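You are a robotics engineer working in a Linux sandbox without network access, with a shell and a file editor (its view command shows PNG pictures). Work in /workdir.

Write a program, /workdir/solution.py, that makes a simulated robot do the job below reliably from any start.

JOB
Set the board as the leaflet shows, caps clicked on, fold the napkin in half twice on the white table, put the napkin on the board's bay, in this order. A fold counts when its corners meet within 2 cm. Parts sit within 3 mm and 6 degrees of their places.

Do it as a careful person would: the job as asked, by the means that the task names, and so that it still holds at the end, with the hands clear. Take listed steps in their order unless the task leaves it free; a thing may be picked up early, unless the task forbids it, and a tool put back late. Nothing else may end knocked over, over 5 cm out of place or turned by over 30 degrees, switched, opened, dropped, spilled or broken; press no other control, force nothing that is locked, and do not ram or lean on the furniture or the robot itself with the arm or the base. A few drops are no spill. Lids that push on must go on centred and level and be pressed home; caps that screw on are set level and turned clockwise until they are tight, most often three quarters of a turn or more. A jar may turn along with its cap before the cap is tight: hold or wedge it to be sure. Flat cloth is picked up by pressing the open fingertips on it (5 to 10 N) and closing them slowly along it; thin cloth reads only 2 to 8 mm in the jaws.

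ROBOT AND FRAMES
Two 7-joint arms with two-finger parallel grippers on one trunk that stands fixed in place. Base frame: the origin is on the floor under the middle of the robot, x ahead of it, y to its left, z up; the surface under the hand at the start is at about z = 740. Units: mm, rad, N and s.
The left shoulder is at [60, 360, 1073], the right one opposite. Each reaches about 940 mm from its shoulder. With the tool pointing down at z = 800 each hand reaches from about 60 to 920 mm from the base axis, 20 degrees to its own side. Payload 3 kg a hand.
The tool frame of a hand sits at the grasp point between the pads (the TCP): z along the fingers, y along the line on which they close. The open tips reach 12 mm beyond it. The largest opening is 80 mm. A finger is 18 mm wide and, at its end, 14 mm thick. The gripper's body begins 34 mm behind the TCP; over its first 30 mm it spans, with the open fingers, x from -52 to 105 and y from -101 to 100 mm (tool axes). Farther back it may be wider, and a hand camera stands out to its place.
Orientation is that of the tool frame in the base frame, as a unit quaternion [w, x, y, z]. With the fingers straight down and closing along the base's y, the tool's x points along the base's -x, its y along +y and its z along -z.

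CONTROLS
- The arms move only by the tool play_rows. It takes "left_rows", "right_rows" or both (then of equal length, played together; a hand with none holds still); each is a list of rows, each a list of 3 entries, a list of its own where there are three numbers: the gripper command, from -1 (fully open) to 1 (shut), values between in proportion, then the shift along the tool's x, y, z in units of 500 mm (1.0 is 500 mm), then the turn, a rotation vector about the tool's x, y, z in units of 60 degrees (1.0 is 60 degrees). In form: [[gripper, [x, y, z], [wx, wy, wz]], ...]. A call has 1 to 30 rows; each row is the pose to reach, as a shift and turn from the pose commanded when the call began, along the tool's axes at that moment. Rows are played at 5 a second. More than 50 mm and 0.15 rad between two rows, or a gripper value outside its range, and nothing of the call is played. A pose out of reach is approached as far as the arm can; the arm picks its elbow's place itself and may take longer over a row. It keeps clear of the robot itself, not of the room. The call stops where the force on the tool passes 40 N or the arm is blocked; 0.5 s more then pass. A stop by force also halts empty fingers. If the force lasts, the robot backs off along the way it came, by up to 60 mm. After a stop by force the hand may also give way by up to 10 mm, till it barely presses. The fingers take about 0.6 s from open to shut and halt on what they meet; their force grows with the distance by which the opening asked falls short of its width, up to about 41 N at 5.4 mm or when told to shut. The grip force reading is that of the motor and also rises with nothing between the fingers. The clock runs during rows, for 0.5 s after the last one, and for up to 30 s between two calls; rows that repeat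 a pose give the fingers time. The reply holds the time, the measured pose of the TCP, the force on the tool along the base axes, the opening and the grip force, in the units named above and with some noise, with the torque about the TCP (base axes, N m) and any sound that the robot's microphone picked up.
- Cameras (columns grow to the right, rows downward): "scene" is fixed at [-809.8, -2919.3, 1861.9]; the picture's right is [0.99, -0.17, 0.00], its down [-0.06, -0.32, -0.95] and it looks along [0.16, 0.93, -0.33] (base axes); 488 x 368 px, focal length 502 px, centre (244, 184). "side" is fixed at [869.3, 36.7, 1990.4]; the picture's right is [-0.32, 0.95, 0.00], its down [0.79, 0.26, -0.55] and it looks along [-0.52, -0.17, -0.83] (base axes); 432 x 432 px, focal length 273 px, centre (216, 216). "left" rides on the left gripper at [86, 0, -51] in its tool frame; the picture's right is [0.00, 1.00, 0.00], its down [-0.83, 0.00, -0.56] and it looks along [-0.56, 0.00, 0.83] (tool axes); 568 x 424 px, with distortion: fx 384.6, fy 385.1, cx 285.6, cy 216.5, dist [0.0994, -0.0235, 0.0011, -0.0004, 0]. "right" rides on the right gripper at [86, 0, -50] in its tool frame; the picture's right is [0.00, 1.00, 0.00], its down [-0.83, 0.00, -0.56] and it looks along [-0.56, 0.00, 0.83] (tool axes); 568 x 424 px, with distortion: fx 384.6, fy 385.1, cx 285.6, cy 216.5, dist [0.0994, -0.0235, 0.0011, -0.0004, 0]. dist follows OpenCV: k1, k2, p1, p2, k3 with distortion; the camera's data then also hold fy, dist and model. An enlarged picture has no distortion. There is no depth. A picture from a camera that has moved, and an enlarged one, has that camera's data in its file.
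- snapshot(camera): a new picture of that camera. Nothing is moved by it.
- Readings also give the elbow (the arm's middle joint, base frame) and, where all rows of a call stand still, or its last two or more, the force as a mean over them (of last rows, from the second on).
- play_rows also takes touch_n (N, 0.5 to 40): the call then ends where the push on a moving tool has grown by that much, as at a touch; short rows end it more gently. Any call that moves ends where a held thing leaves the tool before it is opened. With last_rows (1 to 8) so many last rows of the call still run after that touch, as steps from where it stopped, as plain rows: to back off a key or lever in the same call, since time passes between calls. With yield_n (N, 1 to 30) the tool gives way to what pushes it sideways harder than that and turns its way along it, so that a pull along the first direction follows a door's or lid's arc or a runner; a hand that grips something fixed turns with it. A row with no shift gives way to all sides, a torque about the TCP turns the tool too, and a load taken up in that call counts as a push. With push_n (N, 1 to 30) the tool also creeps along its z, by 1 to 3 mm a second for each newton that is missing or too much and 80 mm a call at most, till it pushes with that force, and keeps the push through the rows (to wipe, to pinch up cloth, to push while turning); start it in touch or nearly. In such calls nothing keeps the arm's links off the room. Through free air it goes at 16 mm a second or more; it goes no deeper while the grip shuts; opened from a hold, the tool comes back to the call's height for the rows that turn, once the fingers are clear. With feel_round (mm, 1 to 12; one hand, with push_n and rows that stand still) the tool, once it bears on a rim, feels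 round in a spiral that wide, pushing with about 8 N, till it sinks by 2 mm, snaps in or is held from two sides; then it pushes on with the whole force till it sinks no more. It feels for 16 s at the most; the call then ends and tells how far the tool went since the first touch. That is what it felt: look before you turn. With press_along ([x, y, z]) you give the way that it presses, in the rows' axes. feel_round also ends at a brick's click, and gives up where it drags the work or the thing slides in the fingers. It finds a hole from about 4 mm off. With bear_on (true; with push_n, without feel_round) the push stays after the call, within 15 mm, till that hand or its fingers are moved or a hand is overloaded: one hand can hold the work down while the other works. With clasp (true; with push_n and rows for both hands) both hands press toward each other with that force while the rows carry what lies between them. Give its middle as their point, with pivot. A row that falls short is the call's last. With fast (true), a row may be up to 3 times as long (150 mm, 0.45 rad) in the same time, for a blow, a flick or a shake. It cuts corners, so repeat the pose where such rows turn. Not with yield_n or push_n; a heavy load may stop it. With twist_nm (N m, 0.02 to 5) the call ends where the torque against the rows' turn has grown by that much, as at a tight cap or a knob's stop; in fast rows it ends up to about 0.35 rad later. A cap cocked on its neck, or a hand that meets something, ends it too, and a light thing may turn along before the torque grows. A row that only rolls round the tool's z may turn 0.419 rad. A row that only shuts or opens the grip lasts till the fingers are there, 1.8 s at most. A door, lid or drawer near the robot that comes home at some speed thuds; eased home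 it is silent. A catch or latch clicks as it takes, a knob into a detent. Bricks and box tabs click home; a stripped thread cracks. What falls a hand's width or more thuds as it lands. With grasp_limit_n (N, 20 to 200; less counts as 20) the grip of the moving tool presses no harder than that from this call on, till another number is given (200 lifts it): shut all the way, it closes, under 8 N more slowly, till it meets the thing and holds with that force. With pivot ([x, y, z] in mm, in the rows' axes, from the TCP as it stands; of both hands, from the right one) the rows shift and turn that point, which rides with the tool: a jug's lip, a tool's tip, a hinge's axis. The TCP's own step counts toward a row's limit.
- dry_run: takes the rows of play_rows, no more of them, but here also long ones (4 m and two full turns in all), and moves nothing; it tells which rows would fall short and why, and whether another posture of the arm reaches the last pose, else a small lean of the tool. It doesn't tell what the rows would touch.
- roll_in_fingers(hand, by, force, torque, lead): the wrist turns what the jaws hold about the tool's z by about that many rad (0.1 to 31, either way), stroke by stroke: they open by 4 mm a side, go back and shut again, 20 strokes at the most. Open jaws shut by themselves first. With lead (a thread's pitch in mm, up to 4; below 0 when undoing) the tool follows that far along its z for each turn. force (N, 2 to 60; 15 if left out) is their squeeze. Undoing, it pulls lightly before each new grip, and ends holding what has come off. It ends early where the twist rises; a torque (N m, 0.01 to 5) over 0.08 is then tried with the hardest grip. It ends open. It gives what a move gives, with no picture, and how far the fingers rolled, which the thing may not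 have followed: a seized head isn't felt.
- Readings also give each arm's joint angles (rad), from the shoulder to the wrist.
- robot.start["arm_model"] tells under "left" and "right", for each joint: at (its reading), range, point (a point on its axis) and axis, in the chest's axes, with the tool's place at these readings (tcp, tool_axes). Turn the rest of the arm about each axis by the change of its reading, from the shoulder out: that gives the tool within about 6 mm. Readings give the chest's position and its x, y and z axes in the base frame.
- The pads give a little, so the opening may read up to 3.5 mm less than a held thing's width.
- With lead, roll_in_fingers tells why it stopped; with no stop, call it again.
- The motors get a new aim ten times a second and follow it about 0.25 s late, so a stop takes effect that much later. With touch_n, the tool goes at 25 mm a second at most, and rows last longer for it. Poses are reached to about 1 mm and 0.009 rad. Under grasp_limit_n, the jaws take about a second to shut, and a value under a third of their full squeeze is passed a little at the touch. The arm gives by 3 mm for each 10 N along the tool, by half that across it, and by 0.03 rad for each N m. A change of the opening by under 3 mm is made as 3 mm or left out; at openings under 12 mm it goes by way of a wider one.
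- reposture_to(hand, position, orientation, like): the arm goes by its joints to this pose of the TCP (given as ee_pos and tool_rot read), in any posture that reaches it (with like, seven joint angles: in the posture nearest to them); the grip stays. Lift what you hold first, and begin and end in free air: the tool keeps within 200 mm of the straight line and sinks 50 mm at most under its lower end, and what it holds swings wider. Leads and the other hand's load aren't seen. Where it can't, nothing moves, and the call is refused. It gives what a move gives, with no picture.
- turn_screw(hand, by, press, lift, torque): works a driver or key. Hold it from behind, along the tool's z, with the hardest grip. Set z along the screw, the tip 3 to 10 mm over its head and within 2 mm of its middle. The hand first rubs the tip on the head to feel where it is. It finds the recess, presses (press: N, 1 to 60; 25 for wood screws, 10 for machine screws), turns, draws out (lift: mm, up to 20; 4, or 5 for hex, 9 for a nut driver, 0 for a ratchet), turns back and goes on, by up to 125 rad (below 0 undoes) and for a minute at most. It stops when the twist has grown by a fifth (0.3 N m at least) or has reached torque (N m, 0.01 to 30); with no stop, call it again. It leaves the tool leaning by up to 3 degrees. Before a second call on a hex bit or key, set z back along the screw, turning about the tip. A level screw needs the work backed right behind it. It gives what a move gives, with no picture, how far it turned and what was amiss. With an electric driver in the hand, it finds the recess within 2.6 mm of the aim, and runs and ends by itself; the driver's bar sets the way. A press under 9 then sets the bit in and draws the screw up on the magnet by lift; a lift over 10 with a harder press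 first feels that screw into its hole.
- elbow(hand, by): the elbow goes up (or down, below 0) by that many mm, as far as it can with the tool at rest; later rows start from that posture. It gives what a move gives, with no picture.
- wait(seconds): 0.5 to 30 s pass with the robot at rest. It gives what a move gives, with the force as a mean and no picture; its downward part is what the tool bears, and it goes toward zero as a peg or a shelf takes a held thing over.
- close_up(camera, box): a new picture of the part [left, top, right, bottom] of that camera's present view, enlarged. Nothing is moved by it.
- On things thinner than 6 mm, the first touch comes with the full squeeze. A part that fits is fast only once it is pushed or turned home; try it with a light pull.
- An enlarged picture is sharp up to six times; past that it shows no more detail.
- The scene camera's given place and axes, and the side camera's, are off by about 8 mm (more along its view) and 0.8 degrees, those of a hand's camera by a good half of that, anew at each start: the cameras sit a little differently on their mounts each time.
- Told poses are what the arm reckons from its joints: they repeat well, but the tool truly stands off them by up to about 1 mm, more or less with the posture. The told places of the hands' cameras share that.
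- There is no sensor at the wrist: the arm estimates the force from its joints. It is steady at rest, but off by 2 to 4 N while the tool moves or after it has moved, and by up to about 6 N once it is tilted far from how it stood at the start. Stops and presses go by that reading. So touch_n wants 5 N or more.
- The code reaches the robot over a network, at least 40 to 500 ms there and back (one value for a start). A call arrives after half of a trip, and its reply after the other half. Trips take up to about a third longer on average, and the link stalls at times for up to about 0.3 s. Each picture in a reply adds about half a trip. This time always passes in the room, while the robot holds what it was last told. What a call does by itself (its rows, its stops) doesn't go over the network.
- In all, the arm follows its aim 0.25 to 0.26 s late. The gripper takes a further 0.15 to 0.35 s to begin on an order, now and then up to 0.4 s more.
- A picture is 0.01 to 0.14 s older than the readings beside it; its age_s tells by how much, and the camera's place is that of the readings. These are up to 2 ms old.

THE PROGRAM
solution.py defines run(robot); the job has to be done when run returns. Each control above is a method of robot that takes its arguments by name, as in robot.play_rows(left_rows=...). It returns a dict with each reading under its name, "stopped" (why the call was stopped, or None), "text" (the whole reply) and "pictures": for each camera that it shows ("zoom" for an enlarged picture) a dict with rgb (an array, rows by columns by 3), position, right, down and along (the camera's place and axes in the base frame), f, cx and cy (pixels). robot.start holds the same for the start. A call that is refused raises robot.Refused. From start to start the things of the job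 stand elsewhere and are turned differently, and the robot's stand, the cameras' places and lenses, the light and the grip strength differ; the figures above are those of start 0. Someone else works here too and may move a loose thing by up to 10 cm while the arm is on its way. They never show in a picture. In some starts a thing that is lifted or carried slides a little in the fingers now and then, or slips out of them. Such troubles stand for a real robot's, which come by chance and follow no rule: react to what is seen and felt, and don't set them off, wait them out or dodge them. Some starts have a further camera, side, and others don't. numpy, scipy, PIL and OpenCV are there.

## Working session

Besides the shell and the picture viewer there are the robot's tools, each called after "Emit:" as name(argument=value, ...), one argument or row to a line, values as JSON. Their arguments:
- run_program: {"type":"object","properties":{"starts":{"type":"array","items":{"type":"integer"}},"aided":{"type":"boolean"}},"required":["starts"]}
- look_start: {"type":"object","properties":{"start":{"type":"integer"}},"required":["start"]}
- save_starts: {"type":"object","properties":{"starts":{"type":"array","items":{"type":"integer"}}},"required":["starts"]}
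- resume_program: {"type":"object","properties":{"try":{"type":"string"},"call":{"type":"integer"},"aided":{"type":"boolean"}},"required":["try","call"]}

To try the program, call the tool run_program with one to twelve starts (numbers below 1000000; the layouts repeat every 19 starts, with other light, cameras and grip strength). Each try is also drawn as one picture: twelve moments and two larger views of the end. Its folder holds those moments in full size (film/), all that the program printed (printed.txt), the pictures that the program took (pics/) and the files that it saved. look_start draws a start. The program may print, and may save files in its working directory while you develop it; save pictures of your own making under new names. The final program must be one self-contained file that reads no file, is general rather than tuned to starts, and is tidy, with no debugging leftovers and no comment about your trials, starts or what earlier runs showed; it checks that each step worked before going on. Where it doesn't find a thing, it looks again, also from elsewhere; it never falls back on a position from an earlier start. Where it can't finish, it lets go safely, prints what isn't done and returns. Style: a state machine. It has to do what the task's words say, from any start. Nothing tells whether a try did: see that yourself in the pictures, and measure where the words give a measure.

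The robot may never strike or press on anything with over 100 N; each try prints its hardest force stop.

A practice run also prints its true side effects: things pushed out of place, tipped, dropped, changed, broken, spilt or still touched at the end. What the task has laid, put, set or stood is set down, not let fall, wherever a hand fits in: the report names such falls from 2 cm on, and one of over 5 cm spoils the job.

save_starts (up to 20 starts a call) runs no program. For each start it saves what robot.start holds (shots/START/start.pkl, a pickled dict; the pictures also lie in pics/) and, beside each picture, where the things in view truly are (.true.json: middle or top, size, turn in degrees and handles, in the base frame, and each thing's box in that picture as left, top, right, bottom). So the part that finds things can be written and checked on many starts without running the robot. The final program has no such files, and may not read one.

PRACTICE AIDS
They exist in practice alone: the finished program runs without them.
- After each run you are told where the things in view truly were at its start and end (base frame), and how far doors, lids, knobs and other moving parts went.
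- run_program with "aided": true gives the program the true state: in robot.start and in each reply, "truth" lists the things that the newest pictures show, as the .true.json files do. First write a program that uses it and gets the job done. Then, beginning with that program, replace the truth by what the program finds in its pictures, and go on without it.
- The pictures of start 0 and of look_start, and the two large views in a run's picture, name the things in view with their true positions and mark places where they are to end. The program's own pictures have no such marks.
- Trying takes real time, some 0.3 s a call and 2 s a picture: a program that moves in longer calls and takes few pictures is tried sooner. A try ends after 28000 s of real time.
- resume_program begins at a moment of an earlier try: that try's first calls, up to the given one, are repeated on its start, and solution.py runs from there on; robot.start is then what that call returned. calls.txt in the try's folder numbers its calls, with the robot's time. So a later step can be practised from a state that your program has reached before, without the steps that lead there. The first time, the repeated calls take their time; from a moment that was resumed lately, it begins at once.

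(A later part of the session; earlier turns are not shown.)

```bash
cd /workdir; cat src/75_setting.py
```

```text
# ---------------------------------------------------------------- setting the board

RETRY_OFFSETS = [(0, 0), (0, 0), (-1.3, 0), (1.3, 0), (0, 1.3), (0, -1.3)]     # ahead of the hand, and to its left


@dataclass
class Plan:
    """How one hand takes a part and where it sets it down."""
    hand: str
    pick: np.ndarray
    put: np.ndarray
    goal: Place
    final: bool
    cost: float


def tilt_for(held, axis, yaw):
    """The tilt of the hand at which what it holds has that axis."""
    tilt = np.arctan2(-held.axis[0], -held.axis[2]) - np.arctan2(axis @ level(yaw), axis[2])
    return (np.degrees(tilt) + 180) % 360 - 180


def tips_depth(tilt):
    """How far the fingertips reach below the grasp point."""
    return 12 * np.cos(np.radians(tilt)) + 9 * abs(np.sin(np.radians(tilt)))


def in_tool_axes(place, pose):
    return Place((place.foot - pose[:3]) @ axes_of(pose), place.axis @ axes_of(pose))


def in_base_axes(held, pose):
    return Place(pose[:3] + axes_of(pose) @ held.foot, axes_of(pose) @ held.axis)


def pose_for(held, goal, yaw):
    """The pose of the hand that brings what it holds to the goal."""
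    pose = pose_of(goal.foot, yaw, tilt_for(held, goal.axis, yaw))
    return shifted(pose, -axes_of(pose) @ held.foot)


class Setting(Workplace):
    """The states that put the parts in their places."""

    def __init__(self, robot):
        super().__init__(robot)
        self.part = None
        self.plan = None
        self.origin = None      # where the part was taken from
        self.gripped = None     # the place of the part in the tool's axes as it was taken
        self.held = None        # the same as it is now
        self.doubtful = {"stopper", "cap"}      # parts of which it is not sure which way up they are
        self.awkward = set()    # parts that can only be taken by their top, with the hand leaning far
        self.guesses = []       # where the search has already thought to see the missing part
        self.trust = 0.0        # the evidence for the way in which the cap is taken to point

    def best_guess(self, near):
        """Look round a point from two sides; returns the likeliest place of the missing part there, with its match."""
        part, hand = self.part, nearer_hand(near)
        views = [self.look(hand, near, 330, arm_heading(hand, near) + angle, -10) for angle in (-35, 35)]
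        others = [obstacle for name, place in self.places.items() for obstacle in part_obstacles(PARTS[name], place)]
        holes = [on_board(self.board, x, y) for x, y, _ in RECESSES.values()]
        found = []
        for score, place in scan(views, self.whites[hand], part, self.board, near, 140):
            middle = place.point(part.height / 2)
            score -= 0.06 * sum(norm(middle - guess) < 20 for guess in self.guesses)
            score -= 0.08 * any(norm(place.foot - hole) < 15 for hole in holes)     # a recess looks alike
            free = all(obstacle.gaps(middle)[0] > 5 for obstacle in others)
            if free and not any(self.taken(view, part, place) for view in views):
                found.append((score, place))
        return max(found, key=lambda guess: guess[0], default=(0, None))

    def search(self):
        """Look closely for a missing part, standing or lying: first where it was last, then all over."""
        part = self.part
        spots = [on_board(self.board, x, y) for x in (150, -80) for y in (-170, 40, 250, 460)]
        if part.name in self.lost:
            last = self.lost[part.name]
            spots = [last] + sorted(spots, key=lambda spot: norm(spot[:2] - last[:2]))
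        least = 0.17 if part.clear else 0.21
        for near in spots:
            score, place = self.best_guess(near)
            if least - 0.04 < score <= least and norm((place.point(part.height / 2) - near)[:2]) > 50:
                score, place = self.best_guess(place.point(part.height / 2))
            if score > least:
                self.guesses.append(place.point(part.height / 2))
                self.places[part.name] = place
                return self.examine
        self.guesses = []
        raise Failed(f"the {part.name} is nowhere to be seen")

    def examine(self):
        """Look at a part closely from two sides, to tell whether it stands, lies or is upside down."""
        part, believed = self.part, self.places[self.part.name]
        middle = believed.point(part.height / 2)
        options = []
        for hand in HANDS:
            poses = [camera_pose(middle, 140 + part.height - tilt, yaw, tilt)
                     for yaw in free_yaws(hand, middle)[::2] for tilt in (5, 15, 25)]
            poses = self.ranked(hand, poses, OPEN, self.obstacles(), apart=65)
            options.append((sum(cost - 100 for cost, _ in poses), hand, [pose for _, pose in poses]))
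        _, hand, poses = min(options, key=lambda option: option[0])
        self.doubtful.discard(part.name)
        self.awkward.discard(part.name)
        self.trust = 0.0
        if poses:
            views = [self.look_from(hand, pose) for pose in poses]
            found = scan(views, self.whites[hand], part, self.board, middle, 12 + part.height / 2)
            if not found or found[0][0] < (0.17 if part.clear else 0.2):
                self.lose(part, self.lost.get(part.name, middle))
                raise Failed(f"the {part.name} is not where it was seen")
            self.places[part.name] = max(found, key=lambda guess: guess[0] + 0.025 * guess[1].axis @ believed.axis)[1]
        return self.choose

    def pick_pose(self, part, yaw, tilt):
        """The pose in which the fingers hold the part where it is; they close across a leaning one."""
        place = self.places[part.name]
        if abs(place.axis[2]) < 0.99:
            yaw += (heading(place.axis) - yaw + 90) % 180 - 90
        point = place.point(part.grip_height if place.axis[2] > -0.9 else part.height / 3)
        point += 6 * (part.name in self.awkward) * UP
        return pose_of(vec(*point[:2], max(point[2], ground(self.board, point) + tips_depth(tilt) + 2.5)), yaw, tilt)

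    def ranked(self, hand, poses, opening, obstacles, apart=50):
        """Of poses to come straight down to, the best few that differ, with their costs."""
        if not poses:
            return []
        gaps = clearance(carried(hand_points(opening), poses), obstacles)
        costs = np.maximum(0, 16 - gaps) ** 2 / 6
        for i, pose in enumerate(poses):
            costs[i] += abs(pose[3] - arm_heading(hand, pose)) / 15
            costs[i] += max(strain(hand, shifted(pose, z * UP), 30) for z in (0, 100)) / 3
        best = []
        for i in np.argsort(costs):
            new = all(abs(poses[i][3] - pose[3]) > apart for _, pose in best)
            if new and gaps[i] > 2.5 and strain(hand, poses[i], -6 if self.awkward else 0) == 0:
                best.append((costs[i], poses[i]))
        return best[:2]

    def picks(self, hand, part, obstacles):
        """The ways in which a hand can take a part, with their costs."""
        place = self.places[part.name]
        yaws = free_yaws(hand, place.foot)
        tilts = (0, 7, 14, 21, 27, 34, -10, -20, -30, -39) if place.upright else range(-60, 31, 5)
        for tilt in range(-58, 45, 3) if part.name in self.awkward else tilts:
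            poses = [self.pick_pose(part, yaw, tilt) for yaw in (yaws if abs(place.axis[2]) >= 0.99 else yaws[::9])]
            poses = [pose for pose in poses if yaws[0] <= pose[3] <= yaws[-1]]
            yield from self.ranked(hand, poses, min(OPEN, part.grip_width + 16), obstacles)

    def effort(self, part, seated=()):
        """About what it costs to take a part, once some others are seated."""
        obstacles, least = self.obstacles(part.name, seated), np.inf
        for cost, _ in (pick for hand in HANDS for pick in self.picks(hand, part, obstacles)):
            least = min(least, cost)
            if least < 20:
                break
        return least

    def waiting(self):
        return [part for part in PARTS.values() if part.name not in self.home]

    def next_part(self):
        """The next part of the leaflet; but first one that is missing, or that the others are about to shut in."""
        waiting = self.waiting()
        missing = [part for part in waiting if part.name not in self.places]
        if missing:
            return missing[0]
        for i, part in enumerate(waiting):
            if self.places[part.name].upright and self.effort(part) == np.inf:
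                self.awkward.add(part.name)
            later = self.effort(part, waiting[:i])
            if later > 30 and self.effort(part) < later - 10:
                return part
        return waiting[0]

    def free_spots(self):
        """Spots in the bay where the part can be set aside."""
        spots = [on_board(self.board, x, y, BAY_FLOOR) for x, y in BAY_SPOTS]
        others = [place.foot for name, place in self.places.items() if name != self.part.name]
        return [spot for spot in spots if all(norm((spot - foot)[:2]) > 65 for foot in others)][:2]

    def goals(self):
        """Where the part may be put, as (point, lean of its axis, cost, whether that is its place).

        A part that has to be turned over need not be brought quite upright: its weight does the rest.
        """
        part, place = self.part, self.places[self.part.name]
        spots = self.free_spots()
        here = place.point(part.height / 2)
        here = vec(*here[:2], ground(self.board, here))
        goals = [(self.seat_of(part).foot, 0, 0, True)] * (part is self.waiting()[0])
        if place.upright:
            return goals + [(spot, 0, 22, False) for spot in spots if here[2] != BAY_FLOOR]
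        for point, cost in ((here, 20), (spots[0], 25)):
            goals += [(point, lean, cost + abs(lean), False) for lean in part.steady * span(1, 0.25)]
        lying = [(spots[0], 90)] + [(here, 80)] * (max(part.slants) > 10)
        return goals + [(point, sign * lean, cost + lean - 90, False)
                        for point, cost in lying for sign in (-1, 1) for lean in (90, 100, 105, 110)]

    def put_pose(self, held, point, lean, yaw):
        """The pose that holds the part on a point with that lean; a lying part may have to drop a little."""
        rest = self.part.resting(turn("z", yaw) @ turn("y", lean) @ UP)
        pose = pose_for(held, Place(point + rest.foot, rest.axis), yaw)
        return at_height(pose, max(pose[2], point[2] + tips_depth(pose[4]) + 4)) if abs(lean) >= 90 else pose

    def plans(self, hand):
        part, place = self.part, self.places[self.part.name]
        obstacles, goals = self.obstacles(without=part.name), self.goals()
        for pick_cost, pick in self.picks(hand, part, obstacles):
            held = in_tool_axes(place, pick)
            for point, lean, extra, final in goals:
                slant = self.put_pose(held, point, lean, 0)[4]
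                if not (-40 < slant < 28 if final else -62 < slant < (45 if place.upright else 36)):
                    continue
                yaws = free_yaws(hand, point)[::1 if final else 3]
                puts = [self.put_pose(held, point, lean, yaw) for yaw in yaws]
                for cost, put in self.ranked(hand, puts, part.grip_width + 10, obstacles):
                    cost += pick_cost + extra + (0.3 if final or place.upright else 0.05) * abs(slant)
                    yield Plan(hand, pick, put, in_base_axes(held, put), final, cost)

    def feasible(self, plan):
        self.make_room(plan.hand)
        over_pick, over_put = shifted(plan.pick, 80 * UP), shifted(plan.put, (self.part.depth + 30) * UP)
        return self.arms.can_follow(plan.hand, [over_pick, plan.pick, over_pick, over_put, plan.put])

    def choose(self):
        """Take the next part and plan which hand moves it, and how."""
        if not self.surveyed:
            return self.find_board
        if not self.waiting():
            return self.check_board
        self.part = self.next_part()
        if self.part.name not in self.places:
            return self.search
        if self.part.name in self.doubtful:
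            return self.examine
        self.tries[self.part.name] += 1
        if self.tries[self.part.name] > 12:
            return self.finish
        plans = sorted((plan for hand in HANDS for plan in self.plans(hand)), key=lambda plan: plan.cost)
        self.plan = next(filter(self.feasible, plans[:25]), None)
        return self.approach if self.plan else self.fetch

    def rough_plans(self, hand):
        """Plans, each with an opening, to take a lying part any way round and lay it in the bay."""
        part, place = self.part, self.places[self.part.name]
        middle, spot = place.point(part.height / 2), self.free_spots()[0]
        floor = float(ground(self.board, middle))
        obstacles = self.obstacles(without=part.name)
        for yaw in free_yaws(hand, middle)[::2]:
            along = abs(place.axis @ level(yaw + 90))
            opening = part.height * along + 2 * part.radius * np.sqrt(1 - along ** 2) + 9
            picks = [pose_of(vec(*middle[:2], max(middle[2], floor + tips_depth(tilt) + 2.5)), yaw, tilt)
                     for tilt in (0, 12, 24, -12, -24, -36) if opening < OPEN]
            for cost, pick in self.ranked(hand, picks, opening, obstacles):
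                puts = [pose_of(spot + (pick[2] - floor) * UP, angle, pick[4]) for angle in free_yaws(hand, spot)[::3]]
                for more, put in self.ranked(hand, puts, OPEN, obstacles)[:1]:
                    goal = in_base_axes(in_tool_axes(place, pick), put)
                    yield Plan(hand, pick, put, goal, False, cost + more + opening / 2), opening

    def fetch(self):
        """Bring an awkwardly lying part to the bay, where there is room to take it properly."""
        part, arms = self.part, self.arms
        place = self.places[part.name]
        plans = [] if place.upright else [plan for hand in HANDS for plan in self.rough_plans(hand)]
        self.plan, opening = next((plan for plan in sorted(plans, key=lambda plan: plan[0].cost)[:25]
                                   if self.feasible(plan[0])), (None, None))
        if self.plan is None:
            raise Failed(f"no hand gets at the {part.name}")
        hand, pick, put = self.plan.hand, self.plan.pick, self.plan.put
        self.travel(hand, shifted(pick, (2 * part.radius + 20) * UP))
        arms.grip(hand, opening, opening)
        self.lose(part, place.foot)
        if arms.move(hand, pick, step=5, touch_n=8):
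            raise Failed(f"the {part.name} is not between the fingers")
        arms.grip(hand, 0, 0, grasp_limit_n=28)
        if arms.width(hand) < 4:
            raise Failed(f"the fingers missed the {part.name}")
        self.held, self.origin = in_tool_axes(place, pick), None
        way = route(hand, pick, shifted(put, MARGIN * UP), self.bulk(), self.obstacles(without=part.name), 0.8)
        arms.move(hand, *way, step=15)
        arms.move(hand, shifted(put, -2 * UP), step=3, touch_n=6)
        return self.release

    def refresh(self, part, view, reach):
        """Measure a part's place again; returns whether it is still about there."""
        place = self.places[part.name]
        if abs(place.axis[2]) > 0.99:
            foot, score = fit_place(view, part, place.foot, place.axis, reach)
            axis = place.axis
        else:
            foot, axis, score = fit_pose([view], part, place.foot, place.axis, np.diag([reach, reach, 1]) / 3,
                                         [6 * UP], place.point(part.height / 2))
        there = score > part.least_match * (0.5 if part.clear and not place.upright else 1)
        if there:
            self.places[part.name] = Place(foot, axis)
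        return there

    def approach(self):
        """Hover over the part and see whether it is still there."""
        part, hand = self.part, self.plan.hand
        place = self.places[part.name]
        top = max(place.foot[2], place.point(part.height)[2])
        hover = at_height(self.plan.pick, max(top + 70, self.plan.pick[2] + 85))
        view = self.look_from(hand, pose_of(hover[:3], hover[3], max(hover[4], 0)))
        if not self.refresh(part, view, 9.0):
            self.lose(part, place.foot)
            raise Failed(f"the {part.name} is not where it was seen")
        place = self.places[part.name]
        if part.name == "cap":
            self.trust += right_way_round(view, part, place)
            if self.trust < 0:
                self.trust = -self.trust
                self.places[part.name] = Place(place.point(part.height), -place.axis)
                return self.choose
        self.lost.pop(part.name, None)
        self.travel(hand, hover)
        return self.grasp

    def grasp(self):
        part, hand, arms = self.part, self.plan.hand, self.arms
        pick = self.pick_pose(part, *self.plan.pick[3:5])
        arms.openings[hand] = min(OPEN, part.grip_width + 16)
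        arms.move(hand, shifted(pick, 42 * UP), shifted(pick, 42 * UP), step=25)
        place = self.places[part.name]
        there = self.refresh(part, self.view(hand), 3.0)
        pick = self.pick_pose(part, *pick[3:5])
        if not there or arms.move(hand, pick, step=5, touch_n=8):
            self.lose(part, place.foot)
            raise Failed(f"the {part.name} is not under the fingers")
        arms.grip(hand, 0, 0, grasp_limit_n=28)
        arms.clicked = False
        self.awkward.discard(part.name)
        self.origin = self.places.pop(part.name)
        held = in_tool_axes(self.origin, arms.pose(hand))
        self.held = self.gripped = Place(held.foot * vec(1, 0, 1), unit(held.axis * vec(1, 0, 1)))
        if abs(arms.width(hand) + 1.5 - part.grip_width) > 5:
            raise Dropped(f"the fingers missed the {part.name}")
        return self.carry

    def depth(self):
        return self.part.depth if self.plan.final else 0.0

    def over_goal(self, height):
        goal = self.seat_of(self.part) if self.plan.final else self.plan.goal
        return shifted(pose_for(self.held, goal, self.plan.put[3]), height * UP)

    def move_held(self, *poses, **options):
        hand = self.plan.hand
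        touched = self.arms.move(hand, *poses, **options)
        if self.arms.width(hand) < self.part.grip_width - 8:
            raise Dropped("it slipped out of the fingers")
        return touched

    def bulk(self):
        """Points on the hand and on the part that it holds, in the tool's axes."""
        ends = [self.held.point(height) + circle(self.held.axis, self.part.radius) for height in (0, self.part.height)]
        return np.concatenate([hand_points(self.arms.width(self.plan.hand)), *ends])

    def carry(self):
        """Carry the part low and gently, so that little can happen to it."""
        hand, self.tries["seat"] = self.plan.hand, 0
        goal = self.over_goal(self.depth() + MARGIN)
        way = route(hand, self.arms.pose(hand), goal, self.bulk(), self.obstacles(), 0.8)
        self.move_held(way[0], step=8)
        self.move_held(*way[1:], way[-1], step=20)
        return self.align

    def align(self):
        """Over the seat: measure it, and how the part lies in the fingers, in one picture."""
        part, hand = self.part, self.plan.hand
        self.arms.settle(hand)
        view, now = self.view(hand), self.arms.pose(hand)
        board, _, share = fit_board([view], self.board, reaches=(4, 2, 1))
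        if share < 0.4 and self.plan.final and not part.host:
            board, _, share = fit_board([view], self.board)
            if share < 0.3:
                self.surveyed = False
                raise Failed("the board is not where it was")
        if share > 0.4 and self.plan.final:
            self.board = board
        if part.host and self.plan.final:
            self.refresh(PARTS[part.host], view, 3.0)
        self.measure_hold(view, now)
        return self.set_down

    def measure_hold(self, view, now):
        """Find how far the part has slid down in the fingers, then how it is shifted and turned in them."""
        part, place = self.part, in_base_axes(self.gripped, now)
        drop = np.argmax([fit_place(view, part, place.foot - drop * UP, place.axis, 1.5, 0.25)[1] - 0.05 * (drop > 0)
                          for drop in range(24)])
        side, foot = axes_of(now)[:, 1], place.foot - drop * UP
        ahead = np.cross(side, UP)
        firm, loose = (fit_pose([view], part, foot, place.axis, [along * ahead, 0.8 * side, along * UP],
                                [swing * side, 0.6 * ahead], now[:3]) for along, swing in ((0.25, 0.15), (2, 4)))
        margin = 0.0 if drop > 4 or self.tries["seat"] % 2 else 0.12
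        foot, axis, _ = loose if loose[2] > firm[2] + margin else firm
        if max(firm[2], loose[2]) < 0.08:
            raise Failed(f"the {part.name} has turned in the fingers")
        self.held = in_tool_axes(Place(foot, axis), now)

    def aim(self, height, offset):
        """Come down in short steps to a height over the goal, evening out the arm's errors; tells of a touch."""
        hand = self.plan.hand
        for above, gain in ((12, 1.0), (6, 0.6), (0, 0.5), (0, 0.5), (0, 0.5)):
            now, goal = self.arms.pose(hand), shifted(self.over_goal(height + above), offset)
            miss = in_base_axes(self.held, goal).foot - in_base_axes(self.held, now).foot
            if norm(miss[:2]) < 0.4 and abs(miss[2]) < 1.5:
                break
            target = goal if gain == 1 else shifted(now, miss * vec(gain, gain, 1))
            if self.move_held(target, target, step=10, touch_n=7):
                return True
        return False

    def set_down(self):
        """Lower the part till it touches; if it has not sunk into its seat, lift it and aim again."""
        part, hand, arms = self.part, self.plan.hand, self.arms
        tries, depth = self.tries["seat"], self.depth()
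        offset = turn("z", self.plan.put[3]) @ vec(*RETRY_OFFSETS[tries], 0)
        touched = self.aim(depth + 3, offset)
        if depth > 25 and not touched:
            touched = self.aim(4, offset)
        if not touched:
            now = arms.pose(hand)
            slide = max(0.0, (in_base_axes(self.gripped, now).foot - in_base_axes(self.held, now).foot)[2])
            self.move_held(at_height(now, self.over_goal(-3 - slide)[2]), step=2, touch_n=5.5)
        if not self.plan.final or arms.clicked or self.has_sunk():
            return self.release
        self.tries["seat"] += 1
        self.move_held(at_height(arms.pose(hand), self.over_goal(depth + MARGIN)[2]), step=6)
        if self.tries["seat"] < len(RETRY_OFFSETS):
            return self.align
        raise Failed(f"the {part.name} does not go into its place")

    def has_sunk(self):
        """Whether the part has touched down in its seat. If the hand is too high, it is on the rim or has slid."""
        part, hand = self.part, self.plan.hand
        now = self.arms.pose(hand)
        short = in_base_axes(self.gripped, now).foot[2] - part.seat_z
        if short < 5:
            return True
        view, place = self.view(hand), in_base_axes(self.held, now)
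        inside, on_rim, *elsewhere = (fit_place(view, part, vec(*place.foot[:2], part.seat_z + z), place.axis, 2.4)[1]
                                      for z in (0, min(part.depth, short), *np.arange(short, 4, -2)))
        return inside > max(on_rim + 0.04, 0.85 * max(elsewhere), 0.2)

    def let_go(self, hand, rise):
        self.arms.grip(hand, *[min(OPEN, self.arms.width(hand) + 12)] * 2)
        self.held = None
        self.arms.shift(hand, rise * UP, step=10)

    def release(self):
        part, hand = self.part, self.plan.hand
        place = self.places[part.name] = self.seat_of(part) if self.plan.final else self.plan.goal
        self.lost.pop(part.name, None)
        self.guesses = []
        self.let_go(hand, 42)
        if place.axis[2] > 0.999:
            return self.inspect
        self.doubtful.add(part.name)
        return self.choose

    def stays(self, part):
        """Rise over a part that has been let go and measure its place; returns whether it is still about there."""
        hand = self.plan.hand
        self.arms.openings[hand] = OPEN
        self.arms.shift(hand, 35 * UP)
        self.arms.settle(hand)
        return self.refresh(part, self.view(hand), 6.0)

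    def inspect(self):
        """See that the part has stayed where it was put."""
        part = self.part
        meant = self.places[part.name]
        if not self.stays(part):
            self.lose(part, meant.foot)
            raise Failed(f"the {part.name} did not stay where it was put")
        miss = norm(self.places[part.name].foot - meant.foot)
        allowed = 1.5 if part.name == "carafe" and self.tries[part.name] < 3 else 2.8
        if self.plan.final and (miss < allowed or self.arms.clicked):
            if part.click_force and not self.arms.clicked:
                return self.press
            self.home.append(part.name)
            if part.host == "carafe":
                return self.centre_carafe
        return self.choose

    def centre_carafe(self):
        """If the stopper has pushed the carafe aside, lift the two a little and set them in the middle of the cup."""
        stopper, hand, arms = self.part, self.plan.hand, self.arms
        place = self.places[stopper.name]
        goal = Place(vec(*self.seat_of(PARTS["carafe"]).foot[:2], place.foot[2]), UP)
        self.tries["centre"] += 1
        if norm(goal.foot - place.foot) < 1.8 or self.tries["centre"] > 3:
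            return self.choose
        pick = self.pick_pose(stopper, *arms.pose(hand)[3:5])
        arms.openings[hand] = stopper.grip_width + 16
        arms.move(hand, shifted(pick, 30 * UP), step=25)
        if arms.move(hand, pick, pick, step=5, touch_n=8):
            raise Failed("the stopper is not under the fingers")
        arms.grip(hand, 0, 0, grasp_limit_n=28)
        held = in_tool_axes(place, arms.pose(hand))
        put = pose_for(Place(held.foot * vec(1, 0, 1), held.axis), goal, pick[3])
        arms.move(hand, shifted(arms.pose(hand), 4 * UP), *[shifted(put, 4 * UP)] * 2, step=2)
        arms.move(hand, shifted(put, -3 * UP), step=1, touch_n=5.5)
        self.let_go(hand, 42)
        self.places[stopper.name] = goal
        self.places["carafe"] = self.seat_of(PARTS["carafe"])
        return self.centre_carafe if self.stays(stopper) else self.choose

    def press(self):
        """Press the stopper or the cap with the shut fingers till it clicks."""
        part, arms = self.part, self.arms
        tips = self.places[part.name].point(part.height + 12.5)
        options = [(cost + 5 * (hand != self.plan.hand), hand, pose) for hand in HANDS for cost, pose in self.ranked(
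            hand, [pose_of(tips, yaw) for yaw in free_yaws(hand, tips)], 0, self.obstacles(without=part.name))]
        if not options:
            raise Failed(f"no hand can press the {part.name}")
        _, hand, pose = min(options, key=lambda option: option[0])
        self.plan.hand = hand
        self.travel(hand, shifted(pose, 45 * UP))
        arms.grip(hand, 0, 0)
        arms.move(hand, shifted(pose, 8 * UP), step=10)
        arms.move(hand, shifted(pose, -2 * UP), step=2, touch_n=5.5)
        for force in (part.click_force, part.click_force + 4, 30):
            arms.grip(hand, *[0] * 10, push_n=force)
            if arms.clicked:
                break
        arms.shift(hand, (0.55 * force + 30) * UP, step=8)
        if not arms.clicked:
            raise Failed(f"the {part.name} did not click")
        return self.inspect

    def check_board(self):
        """See from above that all parts still stand in their places."""
        middle = on_board(self.board, 95, 0)
        views = [self.look("right", middle, 340, arm_heading("right", middle) + angle) for angle in (-20, 20)]
        hosts = [part.host for part in PARTS.values() if part.click_force]
        for part in PARTS.values():
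            seat = self.places[part.name].foot
            fits = [fit_place(view, part, seat, reach=5.0) for view in views]
            if part.name not in hosts and not any(norm(foot - seat) < 3.5 and score > 0.2 for foot, score in fits):
                self.home.remove(part.name)
                self.lose(part, seat)
                raise Failed(f"the {part.name} has left its place")
        return self.finish if "napkin" in self.home else self.look_at_napkin

    def put_back(self):
        """Get rid of a part that the fingers still hold: where it came from, or else straight down."""
        plan, arms = self.plan, self.arms
        if self.origin and plan.goal is not self.origin:
            self.plan = Plan(plan.hand, plan.pick, plan.pick, self.origin, False, 0)
            return self.carry
        self.origin = None
        arms.move(plan.hand, at_height(arms.pose(plan.hand), TABLE + 14), step=5, touch_n=6)
        self.lose(self.part, in_base_axes(self.held, arms.pose(plan.hand)).foot)
        self.let_go(plan.hand, 60)
        return self.choose
```

```bash
cd /workdir; python pz.py 055_start1213 3 0.75 22 31
```

```text
(no output)
```

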